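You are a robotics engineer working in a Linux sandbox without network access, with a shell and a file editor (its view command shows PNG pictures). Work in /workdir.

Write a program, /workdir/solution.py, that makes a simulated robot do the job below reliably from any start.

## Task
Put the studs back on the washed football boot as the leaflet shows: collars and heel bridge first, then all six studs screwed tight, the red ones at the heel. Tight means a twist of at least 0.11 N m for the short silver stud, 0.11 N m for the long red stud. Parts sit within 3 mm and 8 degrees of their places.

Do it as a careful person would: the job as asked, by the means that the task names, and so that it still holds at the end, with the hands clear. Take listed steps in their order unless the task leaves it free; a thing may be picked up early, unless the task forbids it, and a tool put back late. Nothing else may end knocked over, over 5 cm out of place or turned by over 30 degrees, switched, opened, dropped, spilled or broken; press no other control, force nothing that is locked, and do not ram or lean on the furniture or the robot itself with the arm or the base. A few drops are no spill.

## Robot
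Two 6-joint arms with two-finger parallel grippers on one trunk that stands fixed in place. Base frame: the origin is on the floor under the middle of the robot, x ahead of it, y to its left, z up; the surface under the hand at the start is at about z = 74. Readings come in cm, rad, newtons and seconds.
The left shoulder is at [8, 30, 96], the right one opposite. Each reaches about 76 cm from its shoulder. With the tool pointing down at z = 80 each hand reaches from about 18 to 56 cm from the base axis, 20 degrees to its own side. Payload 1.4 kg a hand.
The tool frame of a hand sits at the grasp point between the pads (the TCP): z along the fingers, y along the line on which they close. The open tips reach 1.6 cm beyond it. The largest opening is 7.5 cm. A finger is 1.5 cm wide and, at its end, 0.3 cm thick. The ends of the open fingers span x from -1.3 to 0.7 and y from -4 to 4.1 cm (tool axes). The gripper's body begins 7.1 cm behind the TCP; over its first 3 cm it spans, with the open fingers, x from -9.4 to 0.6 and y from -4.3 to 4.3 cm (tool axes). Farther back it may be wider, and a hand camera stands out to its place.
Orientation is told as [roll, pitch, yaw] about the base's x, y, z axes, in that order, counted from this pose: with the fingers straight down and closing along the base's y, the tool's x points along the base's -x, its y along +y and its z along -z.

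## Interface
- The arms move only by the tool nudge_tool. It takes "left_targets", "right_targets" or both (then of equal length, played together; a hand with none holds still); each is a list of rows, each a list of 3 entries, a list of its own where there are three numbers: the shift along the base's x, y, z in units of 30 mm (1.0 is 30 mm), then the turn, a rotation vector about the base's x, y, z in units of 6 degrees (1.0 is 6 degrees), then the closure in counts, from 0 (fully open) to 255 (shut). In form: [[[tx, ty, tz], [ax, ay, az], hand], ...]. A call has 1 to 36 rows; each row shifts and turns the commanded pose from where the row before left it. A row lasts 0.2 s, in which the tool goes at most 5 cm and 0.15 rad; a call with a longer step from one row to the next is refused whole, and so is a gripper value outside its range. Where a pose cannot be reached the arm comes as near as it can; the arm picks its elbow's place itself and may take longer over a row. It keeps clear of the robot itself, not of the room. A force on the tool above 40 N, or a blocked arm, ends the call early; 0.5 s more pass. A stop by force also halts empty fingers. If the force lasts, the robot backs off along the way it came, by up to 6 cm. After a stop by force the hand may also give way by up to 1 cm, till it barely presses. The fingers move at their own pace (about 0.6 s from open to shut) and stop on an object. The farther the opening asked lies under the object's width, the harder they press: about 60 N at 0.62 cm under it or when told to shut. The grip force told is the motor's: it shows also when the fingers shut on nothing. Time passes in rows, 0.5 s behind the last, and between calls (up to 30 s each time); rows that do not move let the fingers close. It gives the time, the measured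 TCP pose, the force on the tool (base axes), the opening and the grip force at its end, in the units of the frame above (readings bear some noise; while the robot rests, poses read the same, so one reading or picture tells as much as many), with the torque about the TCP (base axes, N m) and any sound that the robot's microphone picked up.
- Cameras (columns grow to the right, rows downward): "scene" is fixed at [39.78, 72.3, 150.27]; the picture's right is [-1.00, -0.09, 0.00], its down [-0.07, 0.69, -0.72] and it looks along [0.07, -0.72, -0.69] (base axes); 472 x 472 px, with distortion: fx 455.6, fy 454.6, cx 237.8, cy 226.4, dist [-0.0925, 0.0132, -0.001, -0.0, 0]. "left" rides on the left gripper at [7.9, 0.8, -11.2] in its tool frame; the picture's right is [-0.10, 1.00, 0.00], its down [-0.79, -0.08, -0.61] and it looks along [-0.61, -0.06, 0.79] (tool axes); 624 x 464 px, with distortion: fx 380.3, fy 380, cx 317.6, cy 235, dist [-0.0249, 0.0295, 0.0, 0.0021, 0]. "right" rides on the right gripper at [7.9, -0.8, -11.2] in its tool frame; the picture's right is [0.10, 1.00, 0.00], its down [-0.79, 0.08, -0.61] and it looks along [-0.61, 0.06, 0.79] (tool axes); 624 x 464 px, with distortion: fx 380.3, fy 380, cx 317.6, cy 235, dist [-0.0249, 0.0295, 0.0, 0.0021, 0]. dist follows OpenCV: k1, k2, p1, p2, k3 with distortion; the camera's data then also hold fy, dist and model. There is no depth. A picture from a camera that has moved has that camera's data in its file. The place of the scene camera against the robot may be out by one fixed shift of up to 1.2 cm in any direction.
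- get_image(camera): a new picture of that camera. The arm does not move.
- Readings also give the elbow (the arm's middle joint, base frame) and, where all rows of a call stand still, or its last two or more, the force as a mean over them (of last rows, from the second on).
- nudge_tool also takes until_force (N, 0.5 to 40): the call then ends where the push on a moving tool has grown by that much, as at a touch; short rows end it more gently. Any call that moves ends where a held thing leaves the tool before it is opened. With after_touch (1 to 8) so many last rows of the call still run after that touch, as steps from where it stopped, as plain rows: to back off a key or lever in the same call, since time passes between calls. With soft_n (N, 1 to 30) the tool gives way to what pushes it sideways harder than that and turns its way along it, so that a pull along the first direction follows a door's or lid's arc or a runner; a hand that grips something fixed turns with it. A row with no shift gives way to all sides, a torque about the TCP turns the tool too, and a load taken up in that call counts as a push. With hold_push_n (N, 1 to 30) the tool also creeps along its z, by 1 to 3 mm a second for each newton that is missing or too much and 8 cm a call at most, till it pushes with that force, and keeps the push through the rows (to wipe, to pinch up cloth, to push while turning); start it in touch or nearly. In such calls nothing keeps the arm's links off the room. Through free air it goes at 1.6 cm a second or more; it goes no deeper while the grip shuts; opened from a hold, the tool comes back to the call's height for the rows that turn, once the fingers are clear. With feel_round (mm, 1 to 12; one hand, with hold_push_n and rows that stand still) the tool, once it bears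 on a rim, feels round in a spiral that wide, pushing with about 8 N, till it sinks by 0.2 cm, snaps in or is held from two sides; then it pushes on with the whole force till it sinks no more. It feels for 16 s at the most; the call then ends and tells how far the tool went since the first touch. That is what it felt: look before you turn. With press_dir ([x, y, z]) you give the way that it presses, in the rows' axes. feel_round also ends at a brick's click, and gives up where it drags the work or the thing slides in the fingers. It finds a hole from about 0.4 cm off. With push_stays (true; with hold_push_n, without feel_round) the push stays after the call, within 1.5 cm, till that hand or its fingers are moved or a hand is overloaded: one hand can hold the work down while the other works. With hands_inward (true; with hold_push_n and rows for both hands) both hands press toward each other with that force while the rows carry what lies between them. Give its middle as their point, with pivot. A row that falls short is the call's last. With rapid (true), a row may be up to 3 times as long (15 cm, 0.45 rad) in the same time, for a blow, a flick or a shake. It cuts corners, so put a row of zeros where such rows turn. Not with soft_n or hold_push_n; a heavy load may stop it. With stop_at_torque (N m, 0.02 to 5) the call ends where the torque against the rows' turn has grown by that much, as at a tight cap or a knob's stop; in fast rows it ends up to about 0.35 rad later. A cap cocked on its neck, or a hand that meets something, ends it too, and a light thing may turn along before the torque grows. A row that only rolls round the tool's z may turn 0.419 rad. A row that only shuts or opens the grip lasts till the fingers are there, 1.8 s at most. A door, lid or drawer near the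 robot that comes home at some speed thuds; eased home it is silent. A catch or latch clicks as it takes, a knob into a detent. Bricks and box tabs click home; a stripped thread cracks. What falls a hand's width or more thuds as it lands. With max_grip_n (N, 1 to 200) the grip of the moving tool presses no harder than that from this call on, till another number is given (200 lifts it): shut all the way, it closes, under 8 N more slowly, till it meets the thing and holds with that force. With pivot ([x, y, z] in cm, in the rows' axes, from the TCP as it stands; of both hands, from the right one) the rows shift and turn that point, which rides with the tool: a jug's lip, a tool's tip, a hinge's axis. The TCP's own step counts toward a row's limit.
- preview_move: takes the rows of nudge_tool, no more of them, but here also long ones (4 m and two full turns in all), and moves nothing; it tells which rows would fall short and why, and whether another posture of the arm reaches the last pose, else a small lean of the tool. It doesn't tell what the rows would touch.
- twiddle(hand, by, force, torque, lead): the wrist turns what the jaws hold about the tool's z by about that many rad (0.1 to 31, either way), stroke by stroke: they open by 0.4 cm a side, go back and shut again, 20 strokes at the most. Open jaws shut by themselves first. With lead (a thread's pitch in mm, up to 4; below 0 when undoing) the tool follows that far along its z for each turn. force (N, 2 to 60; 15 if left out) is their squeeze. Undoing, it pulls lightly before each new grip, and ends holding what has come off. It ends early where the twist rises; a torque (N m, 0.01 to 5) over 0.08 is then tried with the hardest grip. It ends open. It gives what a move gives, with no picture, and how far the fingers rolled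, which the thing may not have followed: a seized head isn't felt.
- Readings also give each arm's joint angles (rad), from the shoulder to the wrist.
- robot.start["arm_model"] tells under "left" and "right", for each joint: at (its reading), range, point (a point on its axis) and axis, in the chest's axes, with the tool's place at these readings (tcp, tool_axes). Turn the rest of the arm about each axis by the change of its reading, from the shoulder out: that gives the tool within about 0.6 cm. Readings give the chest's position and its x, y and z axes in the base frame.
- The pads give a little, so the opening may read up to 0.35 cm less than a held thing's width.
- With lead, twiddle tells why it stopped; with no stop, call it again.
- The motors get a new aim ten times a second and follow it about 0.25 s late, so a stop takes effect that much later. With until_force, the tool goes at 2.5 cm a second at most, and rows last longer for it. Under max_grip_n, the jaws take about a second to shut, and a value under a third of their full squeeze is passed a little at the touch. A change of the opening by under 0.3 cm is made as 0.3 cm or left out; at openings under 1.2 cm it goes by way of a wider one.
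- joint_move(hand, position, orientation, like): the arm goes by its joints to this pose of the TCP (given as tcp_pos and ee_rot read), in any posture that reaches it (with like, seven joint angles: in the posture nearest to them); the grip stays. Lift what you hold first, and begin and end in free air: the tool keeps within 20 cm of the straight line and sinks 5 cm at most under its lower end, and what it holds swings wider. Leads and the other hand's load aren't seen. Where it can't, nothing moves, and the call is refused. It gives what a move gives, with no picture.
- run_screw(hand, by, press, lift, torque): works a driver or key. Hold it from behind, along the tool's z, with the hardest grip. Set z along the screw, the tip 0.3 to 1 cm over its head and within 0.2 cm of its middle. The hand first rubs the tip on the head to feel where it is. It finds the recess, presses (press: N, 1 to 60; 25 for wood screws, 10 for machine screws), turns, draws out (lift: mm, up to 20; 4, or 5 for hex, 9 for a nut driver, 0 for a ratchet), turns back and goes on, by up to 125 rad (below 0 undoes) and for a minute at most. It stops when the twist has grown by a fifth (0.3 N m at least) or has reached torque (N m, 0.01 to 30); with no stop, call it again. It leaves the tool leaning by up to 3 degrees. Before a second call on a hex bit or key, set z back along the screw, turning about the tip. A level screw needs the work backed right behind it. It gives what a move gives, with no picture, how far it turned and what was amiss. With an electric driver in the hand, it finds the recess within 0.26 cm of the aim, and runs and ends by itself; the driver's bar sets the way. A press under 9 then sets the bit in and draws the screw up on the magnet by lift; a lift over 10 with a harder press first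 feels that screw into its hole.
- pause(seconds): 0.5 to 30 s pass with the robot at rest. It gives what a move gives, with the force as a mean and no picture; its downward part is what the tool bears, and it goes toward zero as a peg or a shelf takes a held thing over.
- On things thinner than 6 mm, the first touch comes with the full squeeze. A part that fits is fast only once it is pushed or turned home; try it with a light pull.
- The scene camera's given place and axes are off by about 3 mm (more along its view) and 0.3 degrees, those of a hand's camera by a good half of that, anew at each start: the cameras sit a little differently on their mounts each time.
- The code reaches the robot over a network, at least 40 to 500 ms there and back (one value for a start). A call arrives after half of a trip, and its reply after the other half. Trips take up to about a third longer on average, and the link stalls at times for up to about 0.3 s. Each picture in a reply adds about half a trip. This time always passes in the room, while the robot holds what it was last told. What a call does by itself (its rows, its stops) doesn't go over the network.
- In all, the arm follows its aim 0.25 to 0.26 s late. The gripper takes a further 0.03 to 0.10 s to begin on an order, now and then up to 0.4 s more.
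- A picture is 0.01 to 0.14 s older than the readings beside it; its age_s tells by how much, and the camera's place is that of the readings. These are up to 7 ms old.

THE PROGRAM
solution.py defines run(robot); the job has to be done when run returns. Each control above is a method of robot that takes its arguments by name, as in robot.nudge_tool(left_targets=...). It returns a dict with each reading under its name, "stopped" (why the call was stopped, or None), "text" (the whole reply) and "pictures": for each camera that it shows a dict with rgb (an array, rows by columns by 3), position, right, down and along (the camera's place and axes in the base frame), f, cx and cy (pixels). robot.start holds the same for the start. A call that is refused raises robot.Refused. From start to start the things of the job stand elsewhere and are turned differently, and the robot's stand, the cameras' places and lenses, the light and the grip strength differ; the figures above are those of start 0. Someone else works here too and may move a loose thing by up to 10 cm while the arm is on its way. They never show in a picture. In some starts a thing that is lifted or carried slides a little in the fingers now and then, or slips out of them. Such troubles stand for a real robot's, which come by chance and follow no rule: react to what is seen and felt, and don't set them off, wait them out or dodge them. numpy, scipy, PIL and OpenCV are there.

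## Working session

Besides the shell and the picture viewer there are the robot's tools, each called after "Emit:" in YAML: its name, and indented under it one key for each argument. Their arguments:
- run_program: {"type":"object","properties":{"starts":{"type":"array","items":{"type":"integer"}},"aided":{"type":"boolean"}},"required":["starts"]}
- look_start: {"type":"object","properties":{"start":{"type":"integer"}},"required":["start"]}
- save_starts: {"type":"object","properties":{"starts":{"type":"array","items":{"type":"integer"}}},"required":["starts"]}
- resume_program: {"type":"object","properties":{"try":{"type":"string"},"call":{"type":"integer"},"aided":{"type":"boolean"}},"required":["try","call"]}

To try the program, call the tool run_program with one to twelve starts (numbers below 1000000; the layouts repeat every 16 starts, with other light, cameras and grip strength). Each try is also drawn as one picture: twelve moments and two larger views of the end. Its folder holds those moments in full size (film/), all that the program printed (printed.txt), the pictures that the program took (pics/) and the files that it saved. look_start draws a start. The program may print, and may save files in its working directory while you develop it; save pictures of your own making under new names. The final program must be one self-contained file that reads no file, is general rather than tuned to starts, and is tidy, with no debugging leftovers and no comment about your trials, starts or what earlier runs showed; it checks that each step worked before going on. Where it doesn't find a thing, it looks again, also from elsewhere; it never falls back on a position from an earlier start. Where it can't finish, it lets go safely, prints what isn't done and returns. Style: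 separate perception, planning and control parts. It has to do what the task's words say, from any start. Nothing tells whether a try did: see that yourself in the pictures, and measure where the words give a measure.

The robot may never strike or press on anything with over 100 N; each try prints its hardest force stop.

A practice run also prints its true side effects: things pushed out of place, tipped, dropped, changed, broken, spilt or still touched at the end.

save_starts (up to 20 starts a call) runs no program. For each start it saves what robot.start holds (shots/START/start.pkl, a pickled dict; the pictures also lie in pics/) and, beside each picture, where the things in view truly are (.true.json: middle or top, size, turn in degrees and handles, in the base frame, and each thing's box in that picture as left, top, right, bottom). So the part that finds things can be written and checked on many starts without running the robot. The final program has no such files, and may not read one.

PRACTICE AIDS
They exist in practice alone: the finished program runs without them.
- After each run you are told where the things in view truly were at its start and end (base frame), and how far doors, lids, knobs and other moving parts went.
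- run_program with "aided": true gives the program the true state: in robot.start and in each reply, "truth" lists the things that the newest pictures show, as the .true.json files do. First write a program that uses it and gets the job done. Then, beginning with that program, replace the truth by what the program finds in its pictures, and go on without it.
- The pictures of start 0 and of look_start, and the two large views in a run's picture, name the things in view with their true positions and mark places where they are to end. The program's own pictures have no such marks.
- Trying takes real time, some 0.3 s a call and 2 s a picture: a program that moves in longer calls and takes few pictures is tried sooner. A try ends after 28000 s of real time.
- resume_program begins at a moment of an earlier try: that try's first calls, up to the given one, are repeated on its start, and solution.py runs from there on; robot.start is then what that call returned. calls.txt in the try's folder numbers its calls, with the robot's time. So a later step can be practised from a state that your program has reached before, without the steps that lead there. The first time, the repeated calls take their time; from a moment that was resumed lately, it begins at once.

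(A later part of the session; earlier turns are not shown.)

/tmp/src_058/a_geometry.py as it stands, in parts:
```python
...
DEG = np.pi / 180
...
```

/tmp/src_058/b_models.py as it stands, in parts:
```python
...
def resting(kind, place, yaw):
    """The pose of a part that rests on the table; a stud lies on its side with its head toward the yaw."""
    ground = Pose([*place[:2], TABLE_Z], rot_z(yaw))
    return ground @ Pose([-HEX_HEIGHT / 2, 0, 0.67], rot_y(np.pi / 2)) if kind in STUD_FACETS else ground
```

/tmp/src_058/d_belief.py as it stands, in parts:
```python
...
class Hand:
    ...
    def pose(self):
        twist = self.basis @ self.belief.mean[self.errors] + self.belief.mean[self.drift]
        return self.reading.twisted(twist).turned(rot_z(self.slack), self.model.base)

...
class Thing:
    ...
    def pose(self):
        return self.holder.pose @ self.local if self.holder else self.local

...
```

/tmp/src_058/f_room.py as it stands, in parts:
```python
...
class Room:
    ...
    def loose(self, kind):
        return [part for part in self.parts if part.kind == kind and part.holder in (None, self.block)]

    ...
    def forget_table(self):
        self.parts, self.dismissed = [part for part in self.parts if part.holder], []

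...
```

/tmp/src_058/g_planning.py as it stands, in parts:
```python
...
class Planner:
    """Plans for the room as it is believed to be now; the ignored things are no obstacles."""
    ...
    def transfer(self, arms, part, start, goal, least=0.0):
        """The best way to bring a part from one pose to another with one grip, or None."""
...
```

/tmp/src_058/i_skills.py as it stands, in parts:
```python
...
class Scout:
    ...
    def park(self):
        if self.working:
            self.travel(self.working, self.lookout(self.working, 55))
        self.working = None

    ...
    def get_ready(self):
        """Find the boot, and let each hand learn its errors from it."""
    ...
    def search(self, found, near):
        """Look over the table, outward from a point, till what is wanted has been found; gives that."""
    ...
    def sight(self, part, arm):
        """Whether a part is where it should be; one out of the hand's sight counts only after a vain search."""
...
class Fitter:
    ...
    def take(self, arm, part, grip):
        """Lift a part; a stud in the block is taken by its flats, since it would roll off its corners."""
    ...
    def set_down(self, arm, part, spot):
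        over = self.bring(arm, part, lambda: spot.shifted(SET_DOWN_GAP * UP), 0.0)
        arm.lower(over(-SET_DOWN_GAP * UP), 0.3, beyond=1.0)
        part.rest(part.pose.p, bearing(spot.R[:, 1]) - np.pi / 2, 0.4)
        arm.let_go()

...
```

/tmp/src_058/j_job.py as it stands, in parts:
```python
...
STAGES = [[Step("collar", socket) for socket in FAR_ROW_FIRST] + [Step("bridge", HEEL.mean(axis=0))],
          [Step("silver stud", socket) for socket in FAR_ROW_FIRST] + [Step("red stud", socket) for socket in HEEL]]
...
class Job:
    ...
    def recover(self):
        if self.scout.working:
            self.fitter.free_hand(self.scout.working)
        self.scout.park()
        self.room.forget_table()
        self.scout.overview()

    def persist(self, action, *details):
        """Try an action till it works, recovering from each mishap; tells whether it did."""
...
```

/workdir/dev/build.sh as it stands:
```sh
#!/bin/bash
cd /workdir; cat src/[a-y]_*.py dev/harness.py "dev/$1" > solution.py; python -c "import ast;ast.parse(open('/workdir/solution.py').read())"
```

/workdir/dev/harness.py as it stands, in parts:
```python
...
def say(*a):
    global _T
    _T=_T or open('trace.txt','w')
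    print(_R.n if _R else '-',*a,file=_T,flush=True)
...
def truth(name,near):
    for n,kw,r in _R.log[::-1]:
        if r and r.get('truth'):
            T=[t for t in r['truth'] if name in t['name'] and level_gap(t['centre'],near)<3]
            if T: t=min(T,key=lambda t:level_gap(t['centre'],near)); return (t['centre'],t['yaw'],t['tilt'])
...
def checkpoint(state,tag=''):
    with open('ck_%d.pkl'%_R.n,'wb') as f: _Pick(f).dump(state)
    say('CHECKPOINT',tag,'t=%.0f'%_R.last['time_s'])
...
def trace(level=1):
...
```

Emit:
run_program:
  starts: [423,424,425,426,427,428,429,430,431,432,433,434]
  aided: false

```text
start 423: the program ran to its end; ended at 2065 s after 1134 calls; force stops 0; side effects: none; picture: runs/058_start423/film.png
truly, at the start (base frame, cm): yellow stud collar middle [35.1, 13.7, 74.5], turned 6.0 degrees; yellow stud collar middle [43.5, 17.8, 74.5], turned -135.0 degrees; yellow stud collar middle [51.5, 9.0, 74.5], turned -157.0 degrees; yellow stud collar middle [37.5, 19.4, 74.5], turned -68.0 degrees; white heel bridge middle [62.3, 16.4, 74.5], turned -170.0 degrees; short silver stud middle [43.4, -38.6, 76.0], turned -59.0 degrees; short silver stud middle [45.7, -42.6, 76.0], turned -42.0 degrees; short silver stud middle [47.2, -36.4, 76.0], turned -25.0 degrees; short silver stud middle [49.6, -40.3, 76.0], turned -8.0 degrees; long red stud middle [51.1, -34.1, 76.3], turned 9.0 degrees; long red stud middle [53.5, -38.0, 76.3], turned 26.0 degrees; stud block middle [48.4, -38.3, 75.0], turned -59.0 degrees; leaflet middle [74.2, -10.6, 87.3], turned -100.0 degrees
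truly, at the end (base frame, cm): yellow stud collar middle [52.8, -11.0, 89.8], turned -37.0 degrees; yellow stud collar middle [52.4, -17.0, 89.8], turned -168.0 degrees; yellow stud collar middle [46.7, -11.0, 89.8], turned -127.0 degrees; yellow stud collar middle [48.0, -17.0, 89.8], turned -109.0 degrees; white heel bridge middle [49.9, 1.8, 89.8], turned -90.0 degrees; short silver stud middle [48.0, -17.0, 90.3], turned -66.0 degrees; short silver stud middle [52.4, -17.0, 90.3], turned -66.0 degrees; short silver stud middle [52.8, -11.0, 90.3], turned -7.0 degrees; short silver stud middle [46.6, -11.0, 90.3], turned 4.0 degrees; long red stud middle [52.0, 1.8, 90.6], turned 12.0 degrees; long red stud middle [48.0, 1.8, 90.6], turned 71.0 degrees; stud block middle [48.1, -38.3, 75.0], turned -60.0 degrees
Trouble: the collar is not where it was.

start 424: the program ran to its end; ended at 1930 s after 1095 calls; force stops 0; side effects: none; picture: runs/058_start424/film.png
truly, at the start (base frame, cm): yellow stud collar middle [59.0, 24.9, 74.5], turned -152.0 degrees; yellow stud collar middle [46.2, 43.6, 74.5], turned -119.0 degrees; yellow stud collar middle [42.0, 13.8, 74.5], turned -110.0 degrees; yellow stud collar middle [50.2, 27.0, 74.5], turned 44.0 degrees; white heel bridge middle [73.9, 21.4, 74.5], turned -144.0 degrees; short silver stud middle [45.2, -27.4, 76.0], turned -76.0 degrees; short silver stud middle [46.3, -31.9, 76.0], turned -59.0 degrees; short silver stud middle [49.5, -26.3, 76.0], turned -42.0 degrees; short silver stud middle [50.7, -30.8, 76.0], turned -25.0 degrees; long red stud middle [53.9, -25.2, 76.3], turned -8.0 degrees; long red stud middle [55.0, -29.7, 76.3], turned 9.0 degrees; stud block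 middle [50.1, -28.5, 75.0], turned -76.0 degrees; leaflet middle [78.1, -9.7, 87.3], turned -95.0 degrees
truly, at the end (base frame, cm): yellow stud collar middle [52.4, -7.0, 89.8], turned 115.0 degrees; yellow stud collar middle [48.0, -7.0, 89.8], turned 163.0 degrees; yellow stud collar middle [46.6, -1.1, 89.8], turned -166.0 degrees; yellow stud collar middle [52.8, -1.0, 89.8], turned -21.0 degrees; white heel bridge middle [50.0, 11.7, 89.8], turned -90.0 degrees; short silver stud middle [52.4, -7.0, 90.3], turned -58.0 degrees; short silver stud middle [48.0, -7.0, 90.3], turned -58.0 degrees; short silver stud middle [52.9, -1.0, 90.3], turned -87.0 degrees; short silver stud middle [46.6, -1.0, 90.3], turned -107.0 degrees; long red stud middle [52.0, 11.8, 90.6], turned 13.0 degrees; long red stud middle [48.0, 11.8, 90.6], turned 24.0 degrees; stud block middle [49.3, -28.5, 75.0], turned -76.0 degrees

start 425: the program ran to its end; ended at 1947 s after 1123 calls; force stops 0; side effects: none; picture: runs/058_start425/film.png
truly, at the start (base frame, cm): yellow stud collar middle [55.9, 29.4, 74.5], turned 89.0 degrees; yellow stud collar middle [50.0, 43.9, 74.5], turned 97.0 degrees; yellow stud collar middle [62.4, 25.1, 74.5], turned 43.0 degrees; yellow stud collar middle [52.0, 31.0, 74.5], turned -163.0 degrees; white heel bridge middle [67.0, 39.3, 74.5], turned 174.0 degrees; short silver stud middle [40.2, -14.7, 76.0], turned -79.0 degrees; short silver stud middle [41.1, -19.2, 76.0], turned -62.0 degrees; short silver stud middle [44.6, -13.8, 76.0], turned -45.0 degrees; short silver stud middle [45.5, -18.4, 76.0], turned -28.0 degrees; long red stud middle [49.0, -13.0, 76.3], turned -11.0 degrees; long red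 stud middle [49.9, -17.5, 76.3], turned 6.0 degrees; stud block middle [45.0, -16.1, 75.0], turned -79.0 degrees
truly, at the end (base frame, cm): yellow stud collar middle [57.4, -2.0, 89.8], turned 53.0 degrees; yellow stud collar middle [53.1, -2.0, 89.8], turned 38.0 degrees; yellow stud collar middle [51.6, 4.0, 89.8], turned 17.0 degrees; yellow stud collar middle [57.8, 4.0, 89.8], turned 163.0 degrees; white heel bridge middle [55.0, 16.7, 89.8], turned 90.0 degrees; short silver stud middle [51.7, 4.0, 90.3], turned -60.0 degrees; short silver stud middle [53.0, -2.0, 90.3], turned -85.0 degrees; short silver stud middle [57.8, 4.0, 90.3], turned -56.0 degrees; short silver stud middle [57.4, -2.0, 90.3], turned 4.0 degrees; long red stud middle [57.0, 16.8, 90.6], turned -40.0 degrees; long red stud middle [53.0, 16.8, 90.6], turned 9.0 degrees; black drip cup middle [-1.7, -73.3, 75.0], turned 175.0 degrees

start 426: the program ran to its end; ended at 2040 s after 1203 calls; force stops 0; side effects: none; picture: runs/058_start426/film.png
truly, at the start (base frame, cm): yellow stud collar middle [44.3, 9.0, 74.5], turned 70.0 degrees; yellow stud collar middle [54.3, 18.0, 74.5], turned 164.0 degrees; yellow stud collar middle [62.2, 15.8, 74.5], turned -111.0 degrees; yellow stud collar middle [57.8, 25.8, 74.5], turned -54.0 degrees; white heel bridge middle [64.9, 26.1, 74.5], turned 172.0 degrees; short silver stud middle [48.2, -18.5, 76.0], turned -113.0 degrees; short silver stud middle [46.4, -22.7, 76.0], turned -96.0 degrees; short silver stud middle [52.3, -20.3, 76.0], turned -79.0 degrees; short silver stud middle [50.5, -24.5, 76.0], turned -62.0 degrees; long red stud middle [56.4, -22.0, 76.3], turned -45.0 degrees; long red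 stud middle [54.6, -26.2, 76.3], turned -28.0 degrees; stud block middle [51.4, -22.4, 75.0], turned -113.0 degrees
truly, at the end (base frame, cm): yellow stud collar middle [57.4, -12.0, 89.8], turned 28.0 degrees; yellow stud collar middle [51.7, -6.0, 89.8], turned 119.0 degrees; yellow stud collar middle [53.0, -12.0, 89.8], turned -147.0 degrees; yellow stud collar middle [57.9, -6.0, 89.8], turned -83.0 degrees; white heel bridge middle [54.9, 6.8, 89.8], turned 90.0 degrees; short silver stud middle [53.0, -12.0, 90.3], turned 176.0 degrees; short silver stud middle [57.9, -6.0, 90.3], turned -124.0 degrees; short silver stud middle [51.6, -6.0, 90.3], turned -116.0 degrees; short silver stud middle [57.4, -12.0, 90.3], turned -65.0 degrees; long red stud middle [53.0, 6.8, 90.6], turned -72.0 degrees; long red stud middle [57.0, 6.8, 90.6], turned 1.0 degrees

start 427: the program ran to its end; ended at 1953 s after 1120 calls; force stops 0; side effects: none; picture: runs/058_start427/film.png
truly, at the start (base frame, cm): yellow stud collar middle [34.4, 21.8, 74.5], turned -31.0 degrees; yellow stud collar middle [53.1, 35.2, 74.5], turned -27.0 degrees; yellow stud collar middle [42.1, 18.1, 74.5], turned -71.0 degrees; yellow stud collar middle [56.0, 14.2, 74.5], turned -29.0 degrees; white heel bridge middle [68.3, 28.4, 74.5], turned -101.0 degrees; short silver stud middle [43.7, -22.5, 76.0], turned -89.0 degrees; short silver stud middle [43.8, -27.1, 76.0], turned -72.0 degrees; short silver stud middle [48.2, -22.4, 76.0], turned -55.0 degrees; short silver stud middle [48.3, -27.0, 76.0], turned -38.0 degrees; long red stud middle [52.7, -22.3, 76.3], turned -21.0 degrees; long red stud middle [52.8, -26.9, 76.3], turned -4.0 degrees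; stud block middle [48.3, -24.7, 75.0], turned -89.0 degrees; leaflet middle [75.0, -5.9, 87.3], turned -96.0 degrees
truly, at the end (base frame, cm): yellow stud collar middle [52.5, -12.0, 89.8], turned -83.0 degrees; yellow stud collar middle [48.0, -12.0, 89.8], turned -102.0 degrees; yellow stud collar middle [52.9, -6.0, 89.8], turned -100.0 degrees; yellow stud collar middle [46.7, -6.0, 89.8], turned 9.0 degrees; white heel bridge middle [50.0, 6.8, 89.8], turned -91.0 degrees; short silver stud middle [52.4, -12.0, 90.3], turned -66.0 degrees; short silver stud middle [48.0, -12.0, 90.3], turned -64.0 degrees; short silver stud middle [46.6, -6.0, 90.3], turned -56.0 degrees; short silver stud middle [52.9, -6.0, 90.3], turned -54.0 degrees; long red stud middle [48.0, 6.8, 90.6], turned -46.0 degrees; long red stud middle [52.0, 6.8, 90.6], turned 12.0 degrees; stud block middle [47.6, -24.8, 75.0], turned -88.0 degrees

start 428: the program ran to its end; ended at 1898 s after 1080 calls; force stops 0; side effects: none; picture: runs/058_start428/film.png
truly, at the start (base frame, cm): yellow stud collar middle [36.8, 15.6, 74.5], turned -67.0 degrees; yellow stud collar middle [53.1, 26.3, 74.5], turned 59.0 degrees; yellow stud collar middle [39.7, 5.4, 74.5], turned 8.0 degrees; yellow stud collar middle [57.5, 24.2, 74.5], turned -6.0 degrees; white heel bridge middle [56.0, 16.7, 74.5], turned -1.0 degrees; short silver stud middle [43.2, -34.8, 76.0], turned -69.0 degrees; short silver stud middle [44.8, -39.1, 76.0], turned -52.0 degrees; short silver stud middle [47.4, -33.2, 76.0], turned -35.0 degrees; short silver stud middle [49.0, -37.4, 76.0], turned -18.0 degrees; long red stud middle [51.6, -31.5, 76.3], turned -1.0 degrees; long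 red stud middle [53.2, -35.8, 76.3], turned 16.0 degrees; stud block middle [48.2, -35.3, 75.0], turned -69.0 degrees
truly, at the end (base frame, cm): yellow stud collar middle [52.4, -17.0, 89.8], turned -111.0 degrees; yellow stud collar middle [48.0, -17.0, 89.8], turned 4.0 degrees; yellow stud collar middle [52.8, -11.0, 89.8], turned -34.0 degrees; yellow stud collar middle [46.7, -11.0, 89.8], turned -64.0 degrees; white heel bridge middle [49.9, 1.8, 89.8], turned 90.0 degrees; short silver stud middle [52.4, -17.0, 90.3], turned -68.0 degrees; short silver stud middle [46.6, -11.0, 90.3], turned -53.0 degrees; short silver stud middle [48.0, -17.0, 90.3], turned -64.0 degrees; short silver stud middle [52.9, -11.0, 90.3], turned -6.0 degrees; long red stud middle [52.0, 1.8, 90.6], turned 14.0 degrees; long red stud middle [48.0, 1.8, 90.6], turned -33.0 degrees; stud block middle [47.3, -35.3, 75.0], turned -68.0 degrees

start 429: the program ran to its end; ended at 2027 s after 1122 calls; force stops 0; side effects: none; picture: runs/058_start429/film.png
truly, at the start (base frame, cm): yellow stud collar middle [45.4, 22.4, 74.5], turned -78.0 degrees; yellow stud collar middle [51.4, 23.0, 74.5], turned -81.0 degrees; yellow stud collar middle [59.1, 17.1, 74.5], turned 92.0 degrees; yellow stud collar middle [43.6, 28.3, 74.5], turned -114.0 degrees; white heel bridge middle [59.0, 33.9, 74.5], turned 153.0 degrees; short silver stud middle [41.2, -24.9, 76.0], turned -66.0 degrees; short silver stud middle [43.1, -29.1, 76.0], turned -49.0 degrees; short silver stud middle [45.3, -23.1, 76.0], turned -32.0 degrees; short silver stud middle [47.2, -27.3, 76.0], turned -15.0 degrees; long red stud middle [49.4, -21.2, 76.3], turned 2.0 degrees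; long red stud middle [51.3, -25.4, 76.3], turned 19.0 degrees; stud block middle [46.2, -25.2, 75.0], turned -66.0 degrees; leaflet middle [79.8, -12.8, 87.3], turned -107.0 degrees
truly, at the end (base frame, cm): yellow stud collar middle [57.4, -12.0, 89.8], turned -121.0 degrees; yellow stud collar middle [51.6, -6.0, 89.8], turned -126.0 degrees; yellow stud collar middle [53.1, -12.0, 89.8], turned 58.0 degrees; yellow stud collar middle [57.8, -6.0, 89.8], turned -136.0 degrees; white heel bridge middle [55.0, 6.7, 89.8], turned 90.0 degrees; short silver stud middle [57.9, -6.0, 90.3], turned -67.0 degrees; short silver stud middle [53.0, -12.0, 90.3], turned -114.0 degrees; short silver stud middle [51.7, -6.0, 90.3], turned -148.0 degrees; short silver stud middle [57.4, -12.0, 90.3], turned -9.0 degrees; long red stud middle [57.0, 6.8, 90.6], turned 12.0 degrees; long red stud middle [53.0, 6.8, 90.6], turned 8.0 degrees; stud block middle [45.7, -25.1, 75.0], turned -66.0 degrees

start 430: the program ran to its end; ended at 1959 s after 1149 calls; force stops 0; side effects: none; picture: runs/058_start430/film.png
truly, at the start (base frame, cm): yellow stud collar middle [41.6, 39.6, 74.5], turned 118.0 degrees; yellow stud collar middle [61.6, 27.4, 74.5], turned -64.0 degrees; yellow stud collar middle [43.0, 49.6, 74.5], turned -170.0 degrees; white heel bridge middle [67.7, 37.2, 74.5], turned -142.0 degrees; short silver stud middle [42.8, -2.7, 76.0], turned -128.0 degrees; short silver stud middle [48.3, -20.0, 74.7], turned -84.0 degrees; short silver stud middle [46.3, -5.4, 76.0], turned -94.0 degrees; short silver stud middle [43.5, -9.1, 76.0], turned -77.0 degrees; long red stud middle [49.8, -8.2, 76.3], turned -60.0 degrees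; long red stud middle [47.0, -11.8, 76.3], turned -43.0 degrees; stud block middle [44.9, -7.2, 75.0], turned -128.0 degrees; leaflet middle [80.5, 10.3, 87.3], turned -93.0 degrees
truly, at the end (base frame, cm): yellow stud collar middle [52.4, 3.0, 89.8], turned 55.0 degrees; yellow stud collar middle [52.8, 9.0, 89.8], turned -149.0 degrees; yellow stud collar middle [46.6, 9.1, 89.8], turned -76.0 degrees; yellow stud collar middle [48.0, 3.0, 89.8], turned 128.0 degrees; white heel bridge middle [50.0, 21.8, 89.8], turned -91.0 degrees; short silver stud middle [48.0, 3.0, 90.3], turned -170.0 degrees; short silver stud middle [46.6, 9.0, 90.3], turned 8.0 degrees; short silver stud middle [52.8, 9.0, 90.3], turned -170.0 degrees; short silver stud middle [52.4, 3.0, 90.3], turned -117.0 degrees; long red stud middle [48.0, 21.8, 90.6], turned -103.0 degrees; long red stud middle [52.0, 21.8, 90.6], turned -44.0 degrees; black drip cup middle [-6.7, -68.3, 75.0], turned 175.0 degrees
Trouble: the silver stud is not where it was.

start 431: the program ran to its end; ended at 1952 s after 1130 calls; force stops 0; side effects: none; picture: runs/058_start431/film.png
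truly, at the start (base frame, cm): yellow stud collar middle [33.5, 26.0, 74.5], turned 90.0 degrees; yellow stud collar middle [42.1, 32.7, 74.5], turned -157.0 degrees; yellow stud collar middle [54.2, 26.4, 74.5], turned 79.0 degrees; yellow stud collar middle [48.2, 29.9, 74.5], turned -100.0 degrees; white heel bridge middle [57.3, 38.0, 74.5], turned 168.0 degrees; short silver stud middle [49.4, -20.0, 76.0], turned -85.0 degrees; short silver stud middle [49.8, -24.6, 76.0], turned -68.0 degrees; short silver stud middle [53.9, -19.6, 76.0], turned -51.0 degrees; short silver stud middle [54.3, -24.2, 76.0], turned -34.0 degrees; long red stud middle [58.4, -19.2, 76.3], turned -17.0 degrees; long red stud middle [58.8, -23.8, 76.3], turned 0.0 degrees; stud block middle [54.1, -21.9, 75.0], turned -85.0 degrees; leaflet middle [71.6, 11.6, 87.3], turned -91.0 degrees
truly, at the end (base frame, cm): yellow stud collar middle [46.7, 4.0, 89.8], turned 66.0 degrees; yellow stud collar middle [48.0, -2.0, 89.8], turned 128.0 degrees; yellow stud collar middle [52.5, -2.0, 89.8], turned 58.0 degrees; yellow stud collar middle [52.9, 4.0, 89.8], turned -142.0 degrees; white heel bridge middle [50.0, 16.7, 89.8], turned 90.0 degrees; short silver stud middle [52.4, -2.0, 90.3], turned -48.0 degrees; short silver stud middle [52.8, 4.0, 90.3], turned -44.0 degrees; short silver stud middle [46.6, 4.0, 90.3], turned -45.0 degrees; short silver stud middle [48.0, -2.0, 90.3], turned -56.0 degrees; long red stud middle [52.0, 16.8, 90.6], turned 8.0 degrees; long red stud middle [48.0, 16.8, 90.6], turned 26.0 degrees; black drip cup middle [-6.7, -73.3, 75.0], turned 175.0 degrees

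start 432: the program ran to its end; ended at 2141 s after 1188 calls; force stops 0; side effects: none; picture: runs/058_start432/film.png
truly, at the start (base frame, cm): yellow stud collar middle [52.4, 26.4, 74.5], turned 75.0 degrees; yellow stud collar middle [57.7, 38.1, 74.5], turned 165.0 degrees; yellow stud collar middle [44.5, 16.1, 74.5], turned 145.0 degrees; yellow stud collar middle [62.6, 16.6, 74.5], turned -84.0 degrees; white heel bridge middle [73.0, 19.2, 74.5], turned 116.0 degrees; short silver stud middle [42.3, -24.1, 76.0], turned -95.0 degrees; short silver stud middle [41.8, -28.7, 76.0], turned -78.0 degrees; short silver stud middle [46.7, -24.5, 76.0], turned -61.0 degrees; short silver stud middle [46.3, -29.1, 76.0], turned -44.0 degrees; long red stud middle [51.2, -25.0, 76.3], turned -27.0 degrees; long red stud middle [50.8, -29.5, 76.3], turned -10.0 degrees; stud block middle [46.5, -26.8, 75.0], turned -95.0 degrees
truly, at the end (base frame, cm): yellow stud collar middle [51.6, -6.0, 89.8], turned 31.0 degrees; yellow stud collar middle [53.0, -12.0, 89.8], turned 97.0 degrees; yellow stud collar middle [57.4, -12.0, 89.8], turned 114.0 degrees; yellow stud collar middle [57.9, -6.0, 89.8], turned -103.0 degrees; white heel bridge middle [54.9, 6.8, 89.8], turned 90.0 degrees; short silver stud middle [51.7, -6.0, 90.3], turned -120.0 degrees; short silver stud middle [53.0, -12.0, 90.3], turned -69.0 degrees; short silver stud middle [57.4, -12.0, 90.3], turned -123.0 degrees; short silver stud middle [57.9, -6.0, 90.3], turned -70.0 degrees; long red stud middle [53.0, 6.8, 90.6], turned -50.0 degrees; long red stud middle [57.0, 6.8, 90.6], turned -59.0 degrees; stud block middle [46.2, -26.8, 75.0], turned -95.0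 degrees

start 433: the program ran to its end; ended at 1955 s after 1132 calls; force stops 0; side effects: none; picture: runs/058_start433/film.png
truly, at the start (base frame, cm): yellow stud collar middle [34.6, 35.1, 74.5], turned 16.0 degrees; yellow stud collar middle [38.7, 49.1, 74.5], turned -49.0 degrees; yellow stud collar middle [53.6, 34.7, 74.5], turned -128.0 degrees; yellow stud collar middle [54.5, 27.7, 74.5], turned -51.0 degrees; white heel bridge middle [77.0, 37.6, 74.5], turned -70.0 degrees; short silver stud middle [50.0, -5.5, 74.7], turned 152.0 degrees; short silver stud middle [40.9, -18.1, 76.0], turned -62.0 degrees; short silver stud middle [44.4, -12.7, 76.0], turned -45.0 degrees; short silver stud middle [45.3, -17.2, 76.0], turned -28.0 degrees; long red stud middle [48.8, -11.9, 76.3], turned -11.0 degrees; long red stud middle [49.7, -16.4, 76.3], turned 6.0 degrees; stud block middle [44.8, -15.0, 75.0], turned -79.0 degrees
truly, at the end (base frame, cm): yellow stud collar middle [48.0, 3.0, 89.8], turned -43.0 degrees; yellow stud collar middle [52.8, 9.0, 89.8], turned -105.0 degrees; yellow stud collar middle [52.4, 3.0, 89.8], turned 165.0 degrees; yellow stud collar middle [46.6, 9.0, 89.8], turned 6.0 degrees; white heel bridge middle [50.0, 21.7, 89.8], turned -90.0 degrees; short silver stud middle [46.6, 9.0, 90.3], turned 36.0 degrees; short silver stud middle [52.8, 9.0, 90.3], turned -47.0 degrees; short silver stud middle [52.4, 3.0, 90.3], turned -63.0 degrees; short silver stud middle [48.0, 3.0, 90.3], turned -94.0 degrees; long red stud middle [52.0, 21.8, 90.6], turned -43.0 degrees; long red stud middle [48.0, 21.8, 90.6], turned 19.0 degrees

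start 434: the program ran to its end; ended at 1850 s after 1084 calls; force stops 0; side effects: none; picture: runs/058_start434/film.png
truly, at the start (base frame, cm): yellow stud collar middle [38.8, 19.6, 74.5], turned -72.0 degrees; yellow stud collar middle [53.8, 29.1, 74.5], turned 114.0 degrees; yellow stud collar middle [43.4, 12.7, 74.5], turned 93.0 degrees; yellow stud collar middle [43.8, 31.0, 74.5], turned 57.0 degrees; white heel bridge middle [75.6, 27.8, 74.5], turned 127.0 degrees; short silver stud middle [39.5, -23.7, 76.0], turned -68.0 degrees; short silver stud middle [41.3, -27.9, 76.0], turned -51.0 degrees; short silver stud middle [43.7, -22.0, 76.0], turned -34.0 degrees; short silver stud middle [45.4, -26.2, 76.0], turned -17.0 degrees; long red stud middle [47.9, -20.3, 76.3], turned 0.0 degrees; long red stud middle [49.6, -24.6, 76.3], turned 17.0 degrees; stud block middle [44.6, -24.1, 75.0], turned -68.0 degrees; leaflet middle [72.0, -2.7, 87.3], turned -86.0 degrees
truly, at the end (base frame, cm): yellow stud collar middle [52.4, -7.0, 89.8], turned -135.0 degrees; yellow stud collar middle [48.0, -7.0, 89.8], turned 66.0 degrees; yellow stud collar middle [46.6, -1.0, 89.8], turned 45.0 degrees; yellow stud collar middle [52.8, -1.0, 89.8], turned 28.0 degrees; white heel bridge middle [50.0, 11.8, 89.8], turned 90.0 degrees; short silver stud middle [52.4, -7.0, 90.3], turned -54.0 degrees; short silver stud middle [52.9, -1.0, 90.3], turned -53.0 degrees; short silver stud middle [48.0, -7.0, 90.3], turned -57.0 degrees; short silver stud middle [46.6, -1.0, 90.3], turned 8.0 degrees; long red stud middle [52.0, 11.8, 90.6], turned -29.0 degrees; long red stud middle [48.0, 11.8, 90.6], turned 23.0 degrees; stud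 block middle [44.1, -24.6, 75.0], turned -68.0 degrees
```

```bash
cd /workdir/dev; cat > spot.py <<'E'
def main(robot):
    trace(2); job=Job(robot); job.scout.get_ready(); job.room.forget_table(); room=job.room
    part=job.scout.search(lambda:room.loose('bridge'),room.boot.pose.p)[0]; arm=job.rig.arms[0]
    job.scout.sight(part,arm)
    spot=resting('bridge',np.array([33.3,-15.2,74])+(room.boot.pose.p-[50,1.8,0])*[1,1,0],(-82-90)*DEG)
    def lay():
        part=job.scout.search(lambda:room.loose('bridge'),room.boot.pose.p)[0]; job.scout.sight(part,arm)
        t=Planner(room,part).transfer([arm],part,part.pose,spot); say('forced',t and t.score)
        job.fitter.take(arm,part,t.grip); job.fitter.set_down(arm,part,spot)
    job.persist(lay); job.recover(); say('LAID',truth('bridge',spot.p))
    print('done',job.persist(job.do,STAGES[0][-1])); job.scout.park(); checkpoint(job,'end')
E
./build.sh spot.py
```

```text
(no output)
```

Emit:
run_program:
  starts: [423,343,407]
  aided: true

```text
start 423: the program ran to its end; ended at 292 s after 146 calls; force stops 0; side effects: none; picture: runs/059_start423/film.png
truly, at the start (base frame, cm): yellow stud collar middle [35.1, 13.7, 74.5], turned 6.0 degrees; yellow stud collar middle [43.5, 17.8, 74.5], turned -135.0 degrees; yellow stud collar middle [51.5, 9.0, 74.5], turned -157.0 degrees; yellow stud collar middle [37.5, 19.4, 74.5], turned -68.0 degrees; white heel bridge middle [62.3, 16.4, 74.5], turned -170.0 degrees; short silver stud middle [43.4, -38.6, 76.0], turned -59.0 degrees; short silver stud middle [45.7, -42.6, 76.0], turned -42.0 degrees; short silver stud middle [47.2, -36.4, 76.0], turned -25.0 degrees; short silver stud middle [49.6, -40.3, 76.0], turned -8.0 degrees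; long red stud middle [51.1, -34.1, 76.3], turned 9.0 degrees; long red stud middle [53.5, -38.0, 76.3], turned 26.0 degrees; stud block middle [48.4, -38.3, 75.0], turned -59.0 degrees; leaflet middle [74.2, -10.6, 87.3], turned -100.0 degrees
truly, at the end (base frame, cm): yellow stud collar middle [35.1, 13.7, 74.5], turned 6.0 degrees; yellow stud collar middle [43.5, 17.8, 74.5], turned -135.0 degrees; yellow stud collar middle [51.5, 9.0, 74.5], turned -157.0 degrees; yellow stud collar middle [37.5, 19.4, 74.5], turned -68.0 degrees; white heel bridge middle [33.2, -15.4, 74.5], turned 98.0 degrees; short silver stud middle [43.4, -38.6, 76.0], turned -59.0 degrees; short silver stud middle [45.7, -42.6, 76.0], turned -42.0 degrees; short silver stud middle [47.2, -36.4, 76.0], turned -25.0 degrees; short silver stud middle [49.6, -40.3, 76.0], turned -8.0 degrees; long red stud middle [51.1, -34.1, 76.3], turned 9.0 degrees; long red stud middle [53.5, -38.0, 76.3], turned 26.0 degrees; stud block middle [48.4, -38.3, 75.0], turned -59.0 degrees
Trouble: the left arm stopped: out of reach.
Trouble: something is in the way of the left hand.
Trouble: the left arm stopped: out of reach.
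Trouble: something is in the way of the left hand.
Trouble: the left arm stopped: out of reach.
Trouble: the left arm stopped: out of reach.
done False
END calls 146 time 291.8 cpu 29

start 343: the program ran to its end; ended at 294 s after 148 calls; force stops 0; side effects: none; picture: runs/059_start343/film.png
truly, at the start (base frame, cm): yellow stud collar middle [35.1, 13.7, 74.5], turned 6.0 degrees; yellow stud collar middle [43.5, 17.8, 74.5], turned -135.0 degrees; yellow stud collar middle [51.5, 9.0, 74.5], turned -157.0 degrees; yellow stud collar middle [37.5, 19.4, 74.5], turned -68.0 degrees; white heel bridge middle [62.3, 16.4, 74.5], turned -170.0 degrees; short silver stud middle [43.4, -38.6, 76.0], turned -59.0 degrees; short silver stud middle [45.7, -42.6, 76.0], turned -42.0 degrees; short silver stud middle [47.2, -36.4, 76.0], turned -25.0 degrees; short silver stud middle [49.6, -40.3, 76.0], turned -8.0 degrees; long red stud middle [53.5, -38.0, 76.3], turned 26.0 degrees; stud block middle [48.4, -38.3, 75.0], turned -59.0 degrees
truly, at the end (base frame, cm): yellow stud collar middle [35.1, 13.7, 74.5], turned 6.0 degrees; yellow stud collar middle [43.5, 17.8, 74.5], turned -135.0 degrees; yellow stud collar middle [51.5, 9.0, 74.5], turned -157.0 degrees; yellow stud collar middle [37.5, 19.4, 74.5], turned -68.0 degrees; white heel bridge middle [33.2, -15.4, 74.5], turned 98.0 degrees; short silver stud middle [43.4, -38.6, 76.0], turned -59.0 degrees; short silver stud middle [45.7, -42.6, 76.0], turned -42.0 degrees; short silver stud middle [47.2, -36.4, 76.0], turned -25.0 degrees; short silver stud middle [49.6, -40.3, 76.0], turned -8.0 degrees; long red stud middle [51.1, -34.1, 76.3], turned 9.0 degrees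; long red stud middle [53.5, -38.0, 76.3], turned 26.0 degrees; stud block middle [48.4, -38.3, 75.0], turned -59.0 degrees
Trouble: something is in the way of the left hand.
Trouble: the left arm stopped: out of reach.
Trouble: something is in the way of the left hand.
Trouble: the left arm stopped: out of reach.
Trouble: the left arm stopped: out of reach.
Trouble: the left arm stopped: out of reach.
done False
END calls 148 time 293.8 cpu 29

start 407: the program ran to its end; ended at 261 s after 142 calls; force stops 0; side effects: none; picture: runs/059_start407/film.png
truly, at the start (base frame, cm): yellow stud collar middle [35.1, 13.7, 74.5], turned 6.0 degrees; yellow stud collar middle [43.5, 17.8, 74.5], turned -135.0 degrees; yellow stud collar middle [51.5, 9.0, 74.5], turned -157.0 degrees; yellow stud collar middle [37.5, 19.4, 74.5], turned -68.0 degrees; white heel bridge middle [62.3, 16.4, 74.5], turned -170.0 degrees; short silver stud middle [43.4, -38.6, 76.0], turned -59.0 degrees; short silver stud middle [45.7, -42.6, 76.0], turned -42.0 degrees; short silver stud middle [47.2, -36.4, 76.0], turned -25.0 degrees; short silver stud middle [49.6, -40.3, 76.0], turned -8.0 degrees; long red stud middle [51.1, -34.1, 76.3], turned 9.0 degrees; long red stud middle [53.5, -38.0, 76.3], turned 26.0 degrees; stud block middle [48.4, -38.3, 75.0], turned -59.0 degrees
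truly, at the end (base frame, cm): yellow stud collar middle [35.1, 13.7, 74.5], turned 6.0 degrees; yellow stud collar middle [43.5, 17.8, 74.5], turned -135.0 degrees; yellow stud collar middle [51.5, 9.0, 74.5], turned -157.0 degrees; yellow stud collar middle [37.5, 19.4, 74.5], turned -68.0 degrees; white heel bridge middle [33.2, -15.3, 74.5], turned 98.0 degrees; short silver stud middle [43.4, -38.6, 76.0], turned -59.0 degrees; short silver stud middle [45.7, -42.6, 76.0], turned -42.0 degrees; short silver stud middle [47.2, -36.4, 76.0], turned -25.0 degrees; short silver stud middle [49.6, -40.3, 76.0], turned -8.0 degrees; long red stud middle [51.1, -34.1, 76.3], turned 9.0 degrees; long red stud middle [53.5, -38.0, 76.3], turned 26.0 degrees; stud block middle [48.4, -38.3, 75.0], turned -59.0 degrees
Trouble: the left arm stopped: out of reach.
Trouble: the left arm stopped: out of reach.
Trouble: the left arm stopped: out of reach.
Trouble: something is in the way of the left hand.
Trouble: the left arm stopped: out of reach.
Trouble: the left arm stopped: out of reach.
done False
END calls 142 time 261.1 cpu 28
```

```bash
cd /workdir/runs; for d in 059_*; do echo == $d; sed -n '/LAID/,$p' $d/trace.txt | grep -E "LAID|choose|took|MISHAP|seated|STOP|route" | cut -c1-150; done
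```

```text
== 059_start343
61 LAID ([33.2, -15.4, 74.5], 98.0, 0)
61 choose 0.75 left bridge [ 32.47 -15.98  74.  ] grip [ 33.55 -15.85  75.71] y-173 t50 to [49.31  1.44 89.34]
61  route l 1 [26.29 -6.78 90.04] y-60 t20
63 choose 0.76 left bridge [ 32.46 -16.03  74.  ] grip [ 33.54 -15.88  75.71] y-172 t50 to [49.37  1.36 89.33]
63  route l 3 [ 31.39 -16.19  79.21] y8 t50
71 MISHAP something is in the way of the left hand  
72  route l 2 [ 17.47  46.38 100.  ] y55 t4
75 choose 0.75 left bridge [ 32.56 -16.06  74.  ] grip [ 33.64 -15.93  75.71] y-173 t50 to [49.42  1.34 89.32]
75  route l 1 [26.36 -6.87 90.04] y-60 t20
77 choose 0.76 left bridge [ 32.43 -16.02  74.  ] grip [ 33.5  -15.87  75.71] y-172 t50 to [49.44  1.29 89.32]
77  route l 3 [ 31.35 -16.17  79.21] y8 t50
82  STOP out of reach l p [ 31.61 -16.12  78.81] lag [0. 0. 0.] F [-0.4  2.6  0.4] w 2.86
82 MISHAP the left arm stopped: out of reach  
83  route l 2 [ 17.47  46.38 100.  ] y55 t4
87 choose 0.75 left bridge [ 32.58 -16.11  74.  ] grip [ 33.66 -15.99  75.71] y-173 t50 to [49.44  1.29 89.31]
87  route l 1 [26.39 -6.92 90.04] y-60 t20
89 choose 0.76 left bridge [ 32.31 -16.03  74.  ] grip [ 33.39 -15.88  75.71] y-172 t50 to [49.47  1.24 89.31]
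89  route l 3 [ 31.24 -16.18  79.21] y8 t50
94  STOP out of reach l p [ 31.66 -16.23  79.01] lag [0. 0. 0.] F [0.4 0.5 0. ] w 2.94
95  STOP out of reach l p [ 31.66 -16.23  79.01] lag [0. 0. 0.] F [0.9 1.  1. ] w 2.94
99 MISHAP something is in the way of the left hand  
100  route l 2 [ 17.47  46.38 100.  ] y55 t4
104 choose 0.75 left bridge [ 32.64 -16.17  74.  ] grip [ 33.72 -16.05  75.71] y-173 t50 to [49.49  1.23 89.32]
104  route l 1 [26.44 -6.98 90.04] y-60 t20
106 choose 0.76 left bridge [ 32.51 -16.07  74.  ] grip [ 33.58 -15.91  75.71] y-172 t50 to [49.51  1.19 89.32]
106  route l 3 [ 31.43 -16.22  79.21] y8 t50
113  STOP out of reach l p [ 31.79 -16.17  78.88] lag [0. 0. 0.] F [0.3 2.3 0.5] w 2.86
113 MISHAP the left arm stopped: out of reach  
114  route l 3 [ 17.47  46.38 100.  ] y55 t4
118 choose 0.75 left bridge [ 32.64 -16.21  74.  ] grip [ 33.72 -16.09  75.71] y-173 t50 to [49.52  1.19 89.32]
118  route l 1 [26.45 -7.02 90.04] y-60 t20
120 choose 0.76 left bridge [ 32.33 -16.1   74.  ] grip [ 33.41 -15.95  75.71] y-172 t50 to [49.54  1.15 89.31]
120  route l 3 [ 31.26 -16.25  79.21] y8 t50
123  STOP out of reach l p [ 31.7  -16.06  78.62] lag [0. 0. 0.] F [ 3.1 -9.4 -1.8] w 4.7
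126  STOP out of reach l p [ 31.74 -16.09  78.67] lag [0. 0. 0.] F [ 0.6 -2.2 -0.1] w 2.89
126 MISHAP the left arm stopped: out of reach  
127  STOP out of reach l p [ 31.7  -16.06  78.69] lag [0. 0. 0.] F [ 1.2 -1.4 -1. ] w 2.89
127 MISHAP the left arm stopped: out of reach  
127  route l 4 [ 17.47  46.38 100.  ] y55 t4
132 choose 0.75 left bridge [ 32.69 -16.25  74.  ] grip [ 33.77 -16.12  75.71] y-173 t50 to [49.55  1.15 89.32]
132  route l 1 [26.49 -7.06 90.04] y-60 t20
134 choose 0.76 left bridge [ 32.4  -16.14  74.  ] grip [ 33.48 -15.99  75.71] y-172 t50 to [49.56  1.12 89.32]
134  route l 3 [ 31.33 -16.29  79.21] y8 t50
139  STOP out of reach l p [ 31.7  -16.26  79.29] lag [0. 0. 0.] F [ 0.4  0.3 -0.3] w 2.86
140  STOP out of reach l p [ 31.7  -16.27  79.29] lag [0. 0. 0.] F [0.2 0.5 1. ] w 2.86
141  STOP out of reach l p [ 31.7  -16.27  79.29] lag [0. 0. 0.] F [-0.3  0.4 -0.7] w 2.86
142  STOP out of reach l p [ 31.7  -16.26  79.29] lag [0. 0. 0.] F [ 0.1 -0.5  0.1] w 2.86
143  STOP out of reach l p [ 31.7  -16.26  79.3 ] lag [0. 0. 0.] F [-0.8  1.  -0.6] w 2.86
144  STOP out of reach l p [ 31.7  -16.26  79.3 ] lag [0. 0. 0.] F [ 0.6  0.4 -0.5] w 2.86
144 MISHAP the left arm stopped: out of reach  
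144  route l 3 [ 17.47  46.38 100.  ] y55 t4
== 059_start407
54 LAID ([33.2, -15.3, 74.5], 98.0, 0)
54 choose 0.75 left bridge [ 33.01 -15.36  74.  ] grip [ 34.09 -15.22  75.71] y-172 t50 to [49.9   1.73 89.39]
54  route l 1 [26.66 -6.22 90.05] y-59 t20
56 choose 0.76 left bridge [ 33.1  -15.73  74.  ] grip [ 34.17 -15.57  75.71] y-172 t50 to [49.96  1.63 89.38]
56  route l 3 [ 32.02 -15.88  79.21] y8 t50
61  STOP out of reach l p [ 32.22 -15.83  78.61] lag [0. 0. 0.] F [0.  1.5 1.2] w 2.89
62  STOP out of reach l p [ 32.22 -15.83  78.61] lag [0. 0. 0.] F [ 0.   1.9 -0.5] w 2.89
63  STOP out of reach l p [ 32.22 -15.83  78.61] lag [0. 0. 0.] F [0.4 2.1 0.5] w 2.89
66  STOP out of reach l p [ 32.21 -15.84  78.61] lag [0. 0. 0.] F [-0.4  2.4  1. ] w 2.89
66 MISHAP the left arm stopped: out of reach  
67  route l 3 [ 17.47  46.38 100.  ] y55 t4
71 choose 0.75 left bridge [ 33.13 -15.51  74.  ] grip [ 34.2  -15.36  75.71] y-172 t50 to [50.    1.6  89.35]
71  route l 1 [26.77 -6.37 90.05] y-59 t20
73 choose 0.76 left bridge [ 32.96 -15.71  74.  ] grip [ 34.03 -15.55  75.71] y-172 t50 to [50.03  1.52 89.34]
73  route l 3 [ 31.88 -15.87  79.21] y8 t50
76  STOP out of reach l p [ 32.32 -15.97  79.16] lag [0. 0. 0.] F [ 3.  -9.2 -2. ] w 2.89
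78  STOP out of reach l p [ 32.24 -15.87  78.69] lag [0. 0. 0.] F [ 0.5 -3.9  0. ] w 2.89
79  STOP out of reach l p [ 32.24 -15.88  78.69] lag [0. 0. 0.] F [ 0.5  0.5 -0.4] w 2.89
81  STOP out of reach l p [ 32.24 -15.88  78.69] lag [0. 0. 0.] F [ 0.2 -0.3  0.2] w 2.89
82  STOP out of reach l p [ 32.24 -15.88  78.69] lag [0. 0. 0.] F [ 0.9 -0.4  0.1] w 2.89
83  STOP out of reach l p [ 32.24 -15.88  78.69] lag [0. 0. 0.] F [0.  0.  0.3] w 2.89
83 MISHAP the left arm stopped: out of reach  
84  STOP out of reach l p [ 32.17 -15.71  78.95] lag [0. 0. 0.] F [-0.4  2.6 -1.6] w 2.89
84 MISHAP the left arm stopped: out of reach  
84  route l 3 [ 17.47  46.38 100.  ] y55 t4
89 choose 0.75 left bridge [ 33.19 -15.57  74.  ] grip [ 34.27 -15.43  75.71] y-172 t50 to [50.06  1.52 89.34]
89  route l 1 [26.83 -6.43 90.05] y-59 t20
91 choose 0.76 left bridge [ 33.12 -15.77  74.  ] grip [ 34.19 -15.61  75.71] y-172 t50 to [50.09  1.46 89.34]
91  route l 3 [ 32.04 -15.92  79.21] y8 t50
94  STOP out of reach l p [ 32.28 -16.07  79.62] lag [0. 0. 0.] F [-0.8 10.4  0.8] w 2.85
96  STOP out of reach l p [ 32.45 -16.24  79.53] lag [0. 0. 0.] F [0.  0.5 0.6] w 2.85
96 MISHAP the left arm stopped: out of reach  
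97  route l 2 [ 17.47  46.38 100.  ] y55 t4
100 choose 0.75 left bridge [ 33.27 -15.66  74.  ] grip [ 34.35 -15.51  75.71] y-172 t50 to [50.12  1.45 89.34]
100  route l 1 [26.9  -6.52 90.05] y-59 t20
102 choose 0.77 left bridge [ 33.1  -15.74  74.  ] grip [ 34.18 -15.59  75.71] y-172 t50 to [50.14  1.39 89.34]
102  route l 3 [ 32.03 -15.9   79.21] y8 t50
108  STOP out of reach l p [ 32.31 -15.66  78.52] lag [0. 0. 0.] F [ 0.7 -1.3 -0.6] w 2.89
112 MISHAP something is in the way of the left hand  
113  route l 2 [ 17.47  46.38 100.  ] y55 t4
116 choose 0.75 left bridge [ 33.31 -15.74  74.  ] grip [ 34.39 -15.59  75.71] y-172 t50 to [50.15  1.38 89.34]
116  route l 1 [26.95 -6.6  90.05] y-59 t20
118 choose 0.76 left bridge [ 33.17 -15.73  74.  ] grip [ 34.25 -15.57  75.71] y-172 t50 to [50.17  1.34 89.34]
118  route l 2 [ 32.1  -15.88  79.21] y8 t50
122  STOP out of reach l p [ 32.4  -15.71  78.85] lag [0. 0. 0.] F [-0.6  3.3  0.1] w 2.85
122 MISHAP the left arm stopped: out of reach  
123  route l 2 [ 17.47  46.38 100.  ] y55 t4
126 choose 0.75 left bridge [ 33.35 -15.8   74.  ] grip [ 34.42 -15.65  75.71] y-172 t50 to [50.18  1.34 89.34]
126  route l 1 [26.98 -6.66 90.05] y-59 t20
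128 choose 0.76 left bridge [ 33.03 -15.81  74.  ] grip [ 34.1  -15.65  75.71] y-172 t50 to [50.19  1.29 89.35]
128  route l 3 [ 31.95 -15.97  79.21] y8 t50
133  STOP out of reach l p [ 32.34 -15.93  78.86] lag [0. 0. 0.] F [ 0.  -1.9 -0.1] w 2.92
134  STOP out of reach l p [ 32.32 -15.94  78.86] lag [0. 0. 0.] F [0.3 0.3 0. ] w 2.92
135  STOP out of reach l p [ 32.32 -15.94  78.86] lag [0. 0. 0.] F [ 0.  -0.1  0.4] w 2.92
136  STOP out of reach l p [ 32.32 -15.94  78.86] lag [0. 0. 0.] F [ 0.6 -0.4 -0.4] w 2.92
137  STOP out of reach l p [ 32.32 -15.94  78.86] lag [0. 0. 0.] F [0.2 0.2 0. ] w 2.92
138  STOP out of reach l p [ 32.32 -15.94  78.86] lag [0. 0. 0.] F [ 0.1  0.3 -0.6] w 2.92
138 MISHAP the left arm stopped: out of reach  
138  route l 3 [ 17.47  46.38 100.  ] y55 t4
== 059_start423
57 LAID ([33.2, -15.4, 74.5], 98.0, 0)
57 choose 0.75 left bridge [ 32.44 -15.96  74.  ] grip [ 33.52 -15.82  75.71] y-173 t50 to [49.29  1.6  89.38]
57  route l 1 [26.19 -6.72 90.01] y-60 t20
59 choose 0.75 left bridge [ 32.53 -15.74  74.  ] grip [ 33.6  -15.58  75.71] y-172 t50 to [49.34  1.52 89.38]
59  route l 3 [ 31.45 -15.89  79.21] y8 t50
64  STOP out of reach l p [ 31.64 -16.01  78.4 ] lag [0. 0. 0.] F [ 0.3 -2.1 -0.8] w 2.88
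65  STOP out of reach l p [ 31.64 -16.01  78.41] lag [0. 0. 0.] F [ 0.  -0.4 -0.7] w 2.88
66  STOP out of reach l p [ 31.64 -16.01  78.41] lag [0. 0. 0.] F [ 0.3 -2.3  0.7] w 2.88
67  STOP out of reach l p [ 31.64 -16.01  78.41] lag [0. 0. 0.] F [ 0.9 -1.3 -0.2] w 2.88
68  STOP out of reach l p [ 31.64 -16.01  78.41] lag [0. 0. 0.] F [ 0.4 -3.1 -0.3] w 2.88
69  STOP out of reach l p [ 31.64 -16.01  78.41] lag [0. 0. 0.] F [-0.5 -1.3 -0.3] w 2.88
69 MISHAP the left arm stopped: out of reach  
70  STOP out of reach l p [ 31.62 -15.95  78.43] lag [0. 0. 0.] F [ 1.6 -9.1 -2.3] w 2.88
70 MISHAP the left arm stopped: out of reach  
70  route l 4 [ 17.47  46.38 100.  ] y55 t4
75 choose 0.75 left bridge [ 32.6 -16.1  74. ] grip [ 33.68 -15.96  75.71] y-173 t50 to [49.43  1.46 89.37]
75  route l 1 [26.33 -6.87 90.01] y-60 t20
77 choose 0.75 left bridge [ 32.44 -15.79  74.  ] grip [ 33.52 -15.64  75.71] y-172 t50 to [49.45  1.4  89.38]
77  route l 3 [ 31.37 -15.94  79.21] y8 t50
82  STOP out of reach l p [ 31.69 -15.92  79.09] lag [0. 0. 0.] F [ 0.4  1.7 -0.1] w 2.88
83  STOP out of reach l p [ 31.69 -15.93  79.09] lag [0. 0. 0.] F [-0.7  2.3  0.2] w 2.88
87 MISHAP something is in the way of the left hand  
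88  route l 2 [ 17.47  46.38 100.  ] y55 t4
91 choose 0.75 left bridge [ 32.65 -16.16  74.  ] grip [ 33.72 -16.02  75.71] y-173 t50 to [49.48  1.39 89.38]
91  route l 1 [26.38 -6.94 90.01] y-60 t20
93 choose 0.75 left bridge [ 32.45 -15.87  74.  ] grip [ 33.52 -15.72  75.71] y-172 t50 to [49.5   1.34 89.38]
93  route l 3 [ 31.37 -16.03  79.21] y8 t50
98  STOP out of reach l p [ 31.76 -16.01  80.07] lag [0. 0. 0.] F [0.6 0.5 0.6] w 2.88
98 MISHAP the left arm stopped: out of reach  
99  STOP out of reach l p [ 31.71 -15.86  80.12] lag [0. 0. 0.] F [-1.   2.1 -1. ] w 2.88
99 MISHAP the left arm stopped: out of reach  
99  route l 4 [ 17.47  46.38 100.  ] y55 t4
104 choose 0.75 left bridge [ 32.67 -16.22  74.  ] grip [ 33.75 -16.08  75.71] y-173 t50 to [49.5   1.34 89.37]
104  route l 1 [26.4  -6.99 90.01] y-60 t20
106 choose 0.73 left bridge [ 32.34 -15.88  74.  ] grip [ 33.42 -15.73  75.71] y-172 t50 to [49.52  1.29 89.38]
106  route l 3 [ 31.27 -16.04  79.21] y8 t50
109  STOP out of reach l p [ 31.78 -15.84  79.05] lag [0. 0. 0.] F [-1.1  4.   0.5] w 3.28
111  STOP out of reach l p [ 31.67 -15.96  79.12] lag [0. 0. 0.] F [-0.9  0.4 -0.5] w 2.88
112  STOP out of reach l p [ 31.66 -15.96  79.11] lag [0. 0. 0.] F [-0.2  2.1 -0.1] w 2.88
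116 MISHAP something is in the way of the left hand  
117  route l 2 [ 17.47  46.38 100.  ] y55 t4
120 choose 0.75 left bridge [ 32.69 -16.26  74.  ] grip [ 33.76 -16.12  75.71] y-172 t50 to [49.52  1.29 89.38]
120  route l 1 [26.42 -7.03 90.01] y-60 t20
122 choose 0.74 left bridge [ 32.43 -15.92  74.  ] grip [ 33.5  -15.76  75.71] y-172 t50 to [49.54  1.25 89.39]
122  route l 3 [ 31.35 -16.07  79.21] y8 t50
127  STOP out of reach l p [ 31.8  -16.08  80.03] lag [0. 0. 0.] F [ 0.4 -0.4  1.3] w 2.96
127 MISHAP the left arm stopped: out of reach  
128  route l 2 [ 17.47  46.38 100.  ] y55 t4
131 choose 0.75 left bridge [ 32.72 -16.31  74.  ] grip [ 33.79 -16.17  75.71] y-173 t50 to [49.54  1.25 89.39]
131  route l 1 [26.45 -7.08 90.01] y-60 t20
133 choose 0.75 left bridge [ 32.42 -15.85  74.  ] grip [ 33.49 -15.7   75.71] y-172 t50 to [49.56  1.21 89.39]
133  route l 3 [ 31.34 -16.01  79.21] y8 t50
136  STOP out of reach l p [ 31.67 -15.79  78.62] lag [0. 0. 0.] F [ 1.8 -7.5 -1. ] w 4.0
138  STOP out of reach l p [ 31.73 -15.78  78.74] lag [0. 0. 0.] F [-0.2  2.5  0. ] w 2.88
139  STOP out of reach l p [ 31.76 -15.76  78.74] lag [0. 0. 0.] F [0.1 2.1 0.2] w 2.88
140  STOP out of reach l p [ 31.76 -15.76  78.74] lag [0. 0. 0.] F [0.5 2.3 0.8] w 2.88
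141  STOP out of reach l p [ 31.76 -15.76  78.74] lag [0. 0. 0.] F [-0.6  3.   0. ] w 2.88
143  STOP out of reach l p [ 31.76 -15.77  78.75] lag [0. 0. 0.] F [-0.4  2.1 -0.1] w 2.88
143 MISHAP the left arm stopped: out of reach  
143  route l 3 [ 17.47  46.38 100.  ] y55 t4
```

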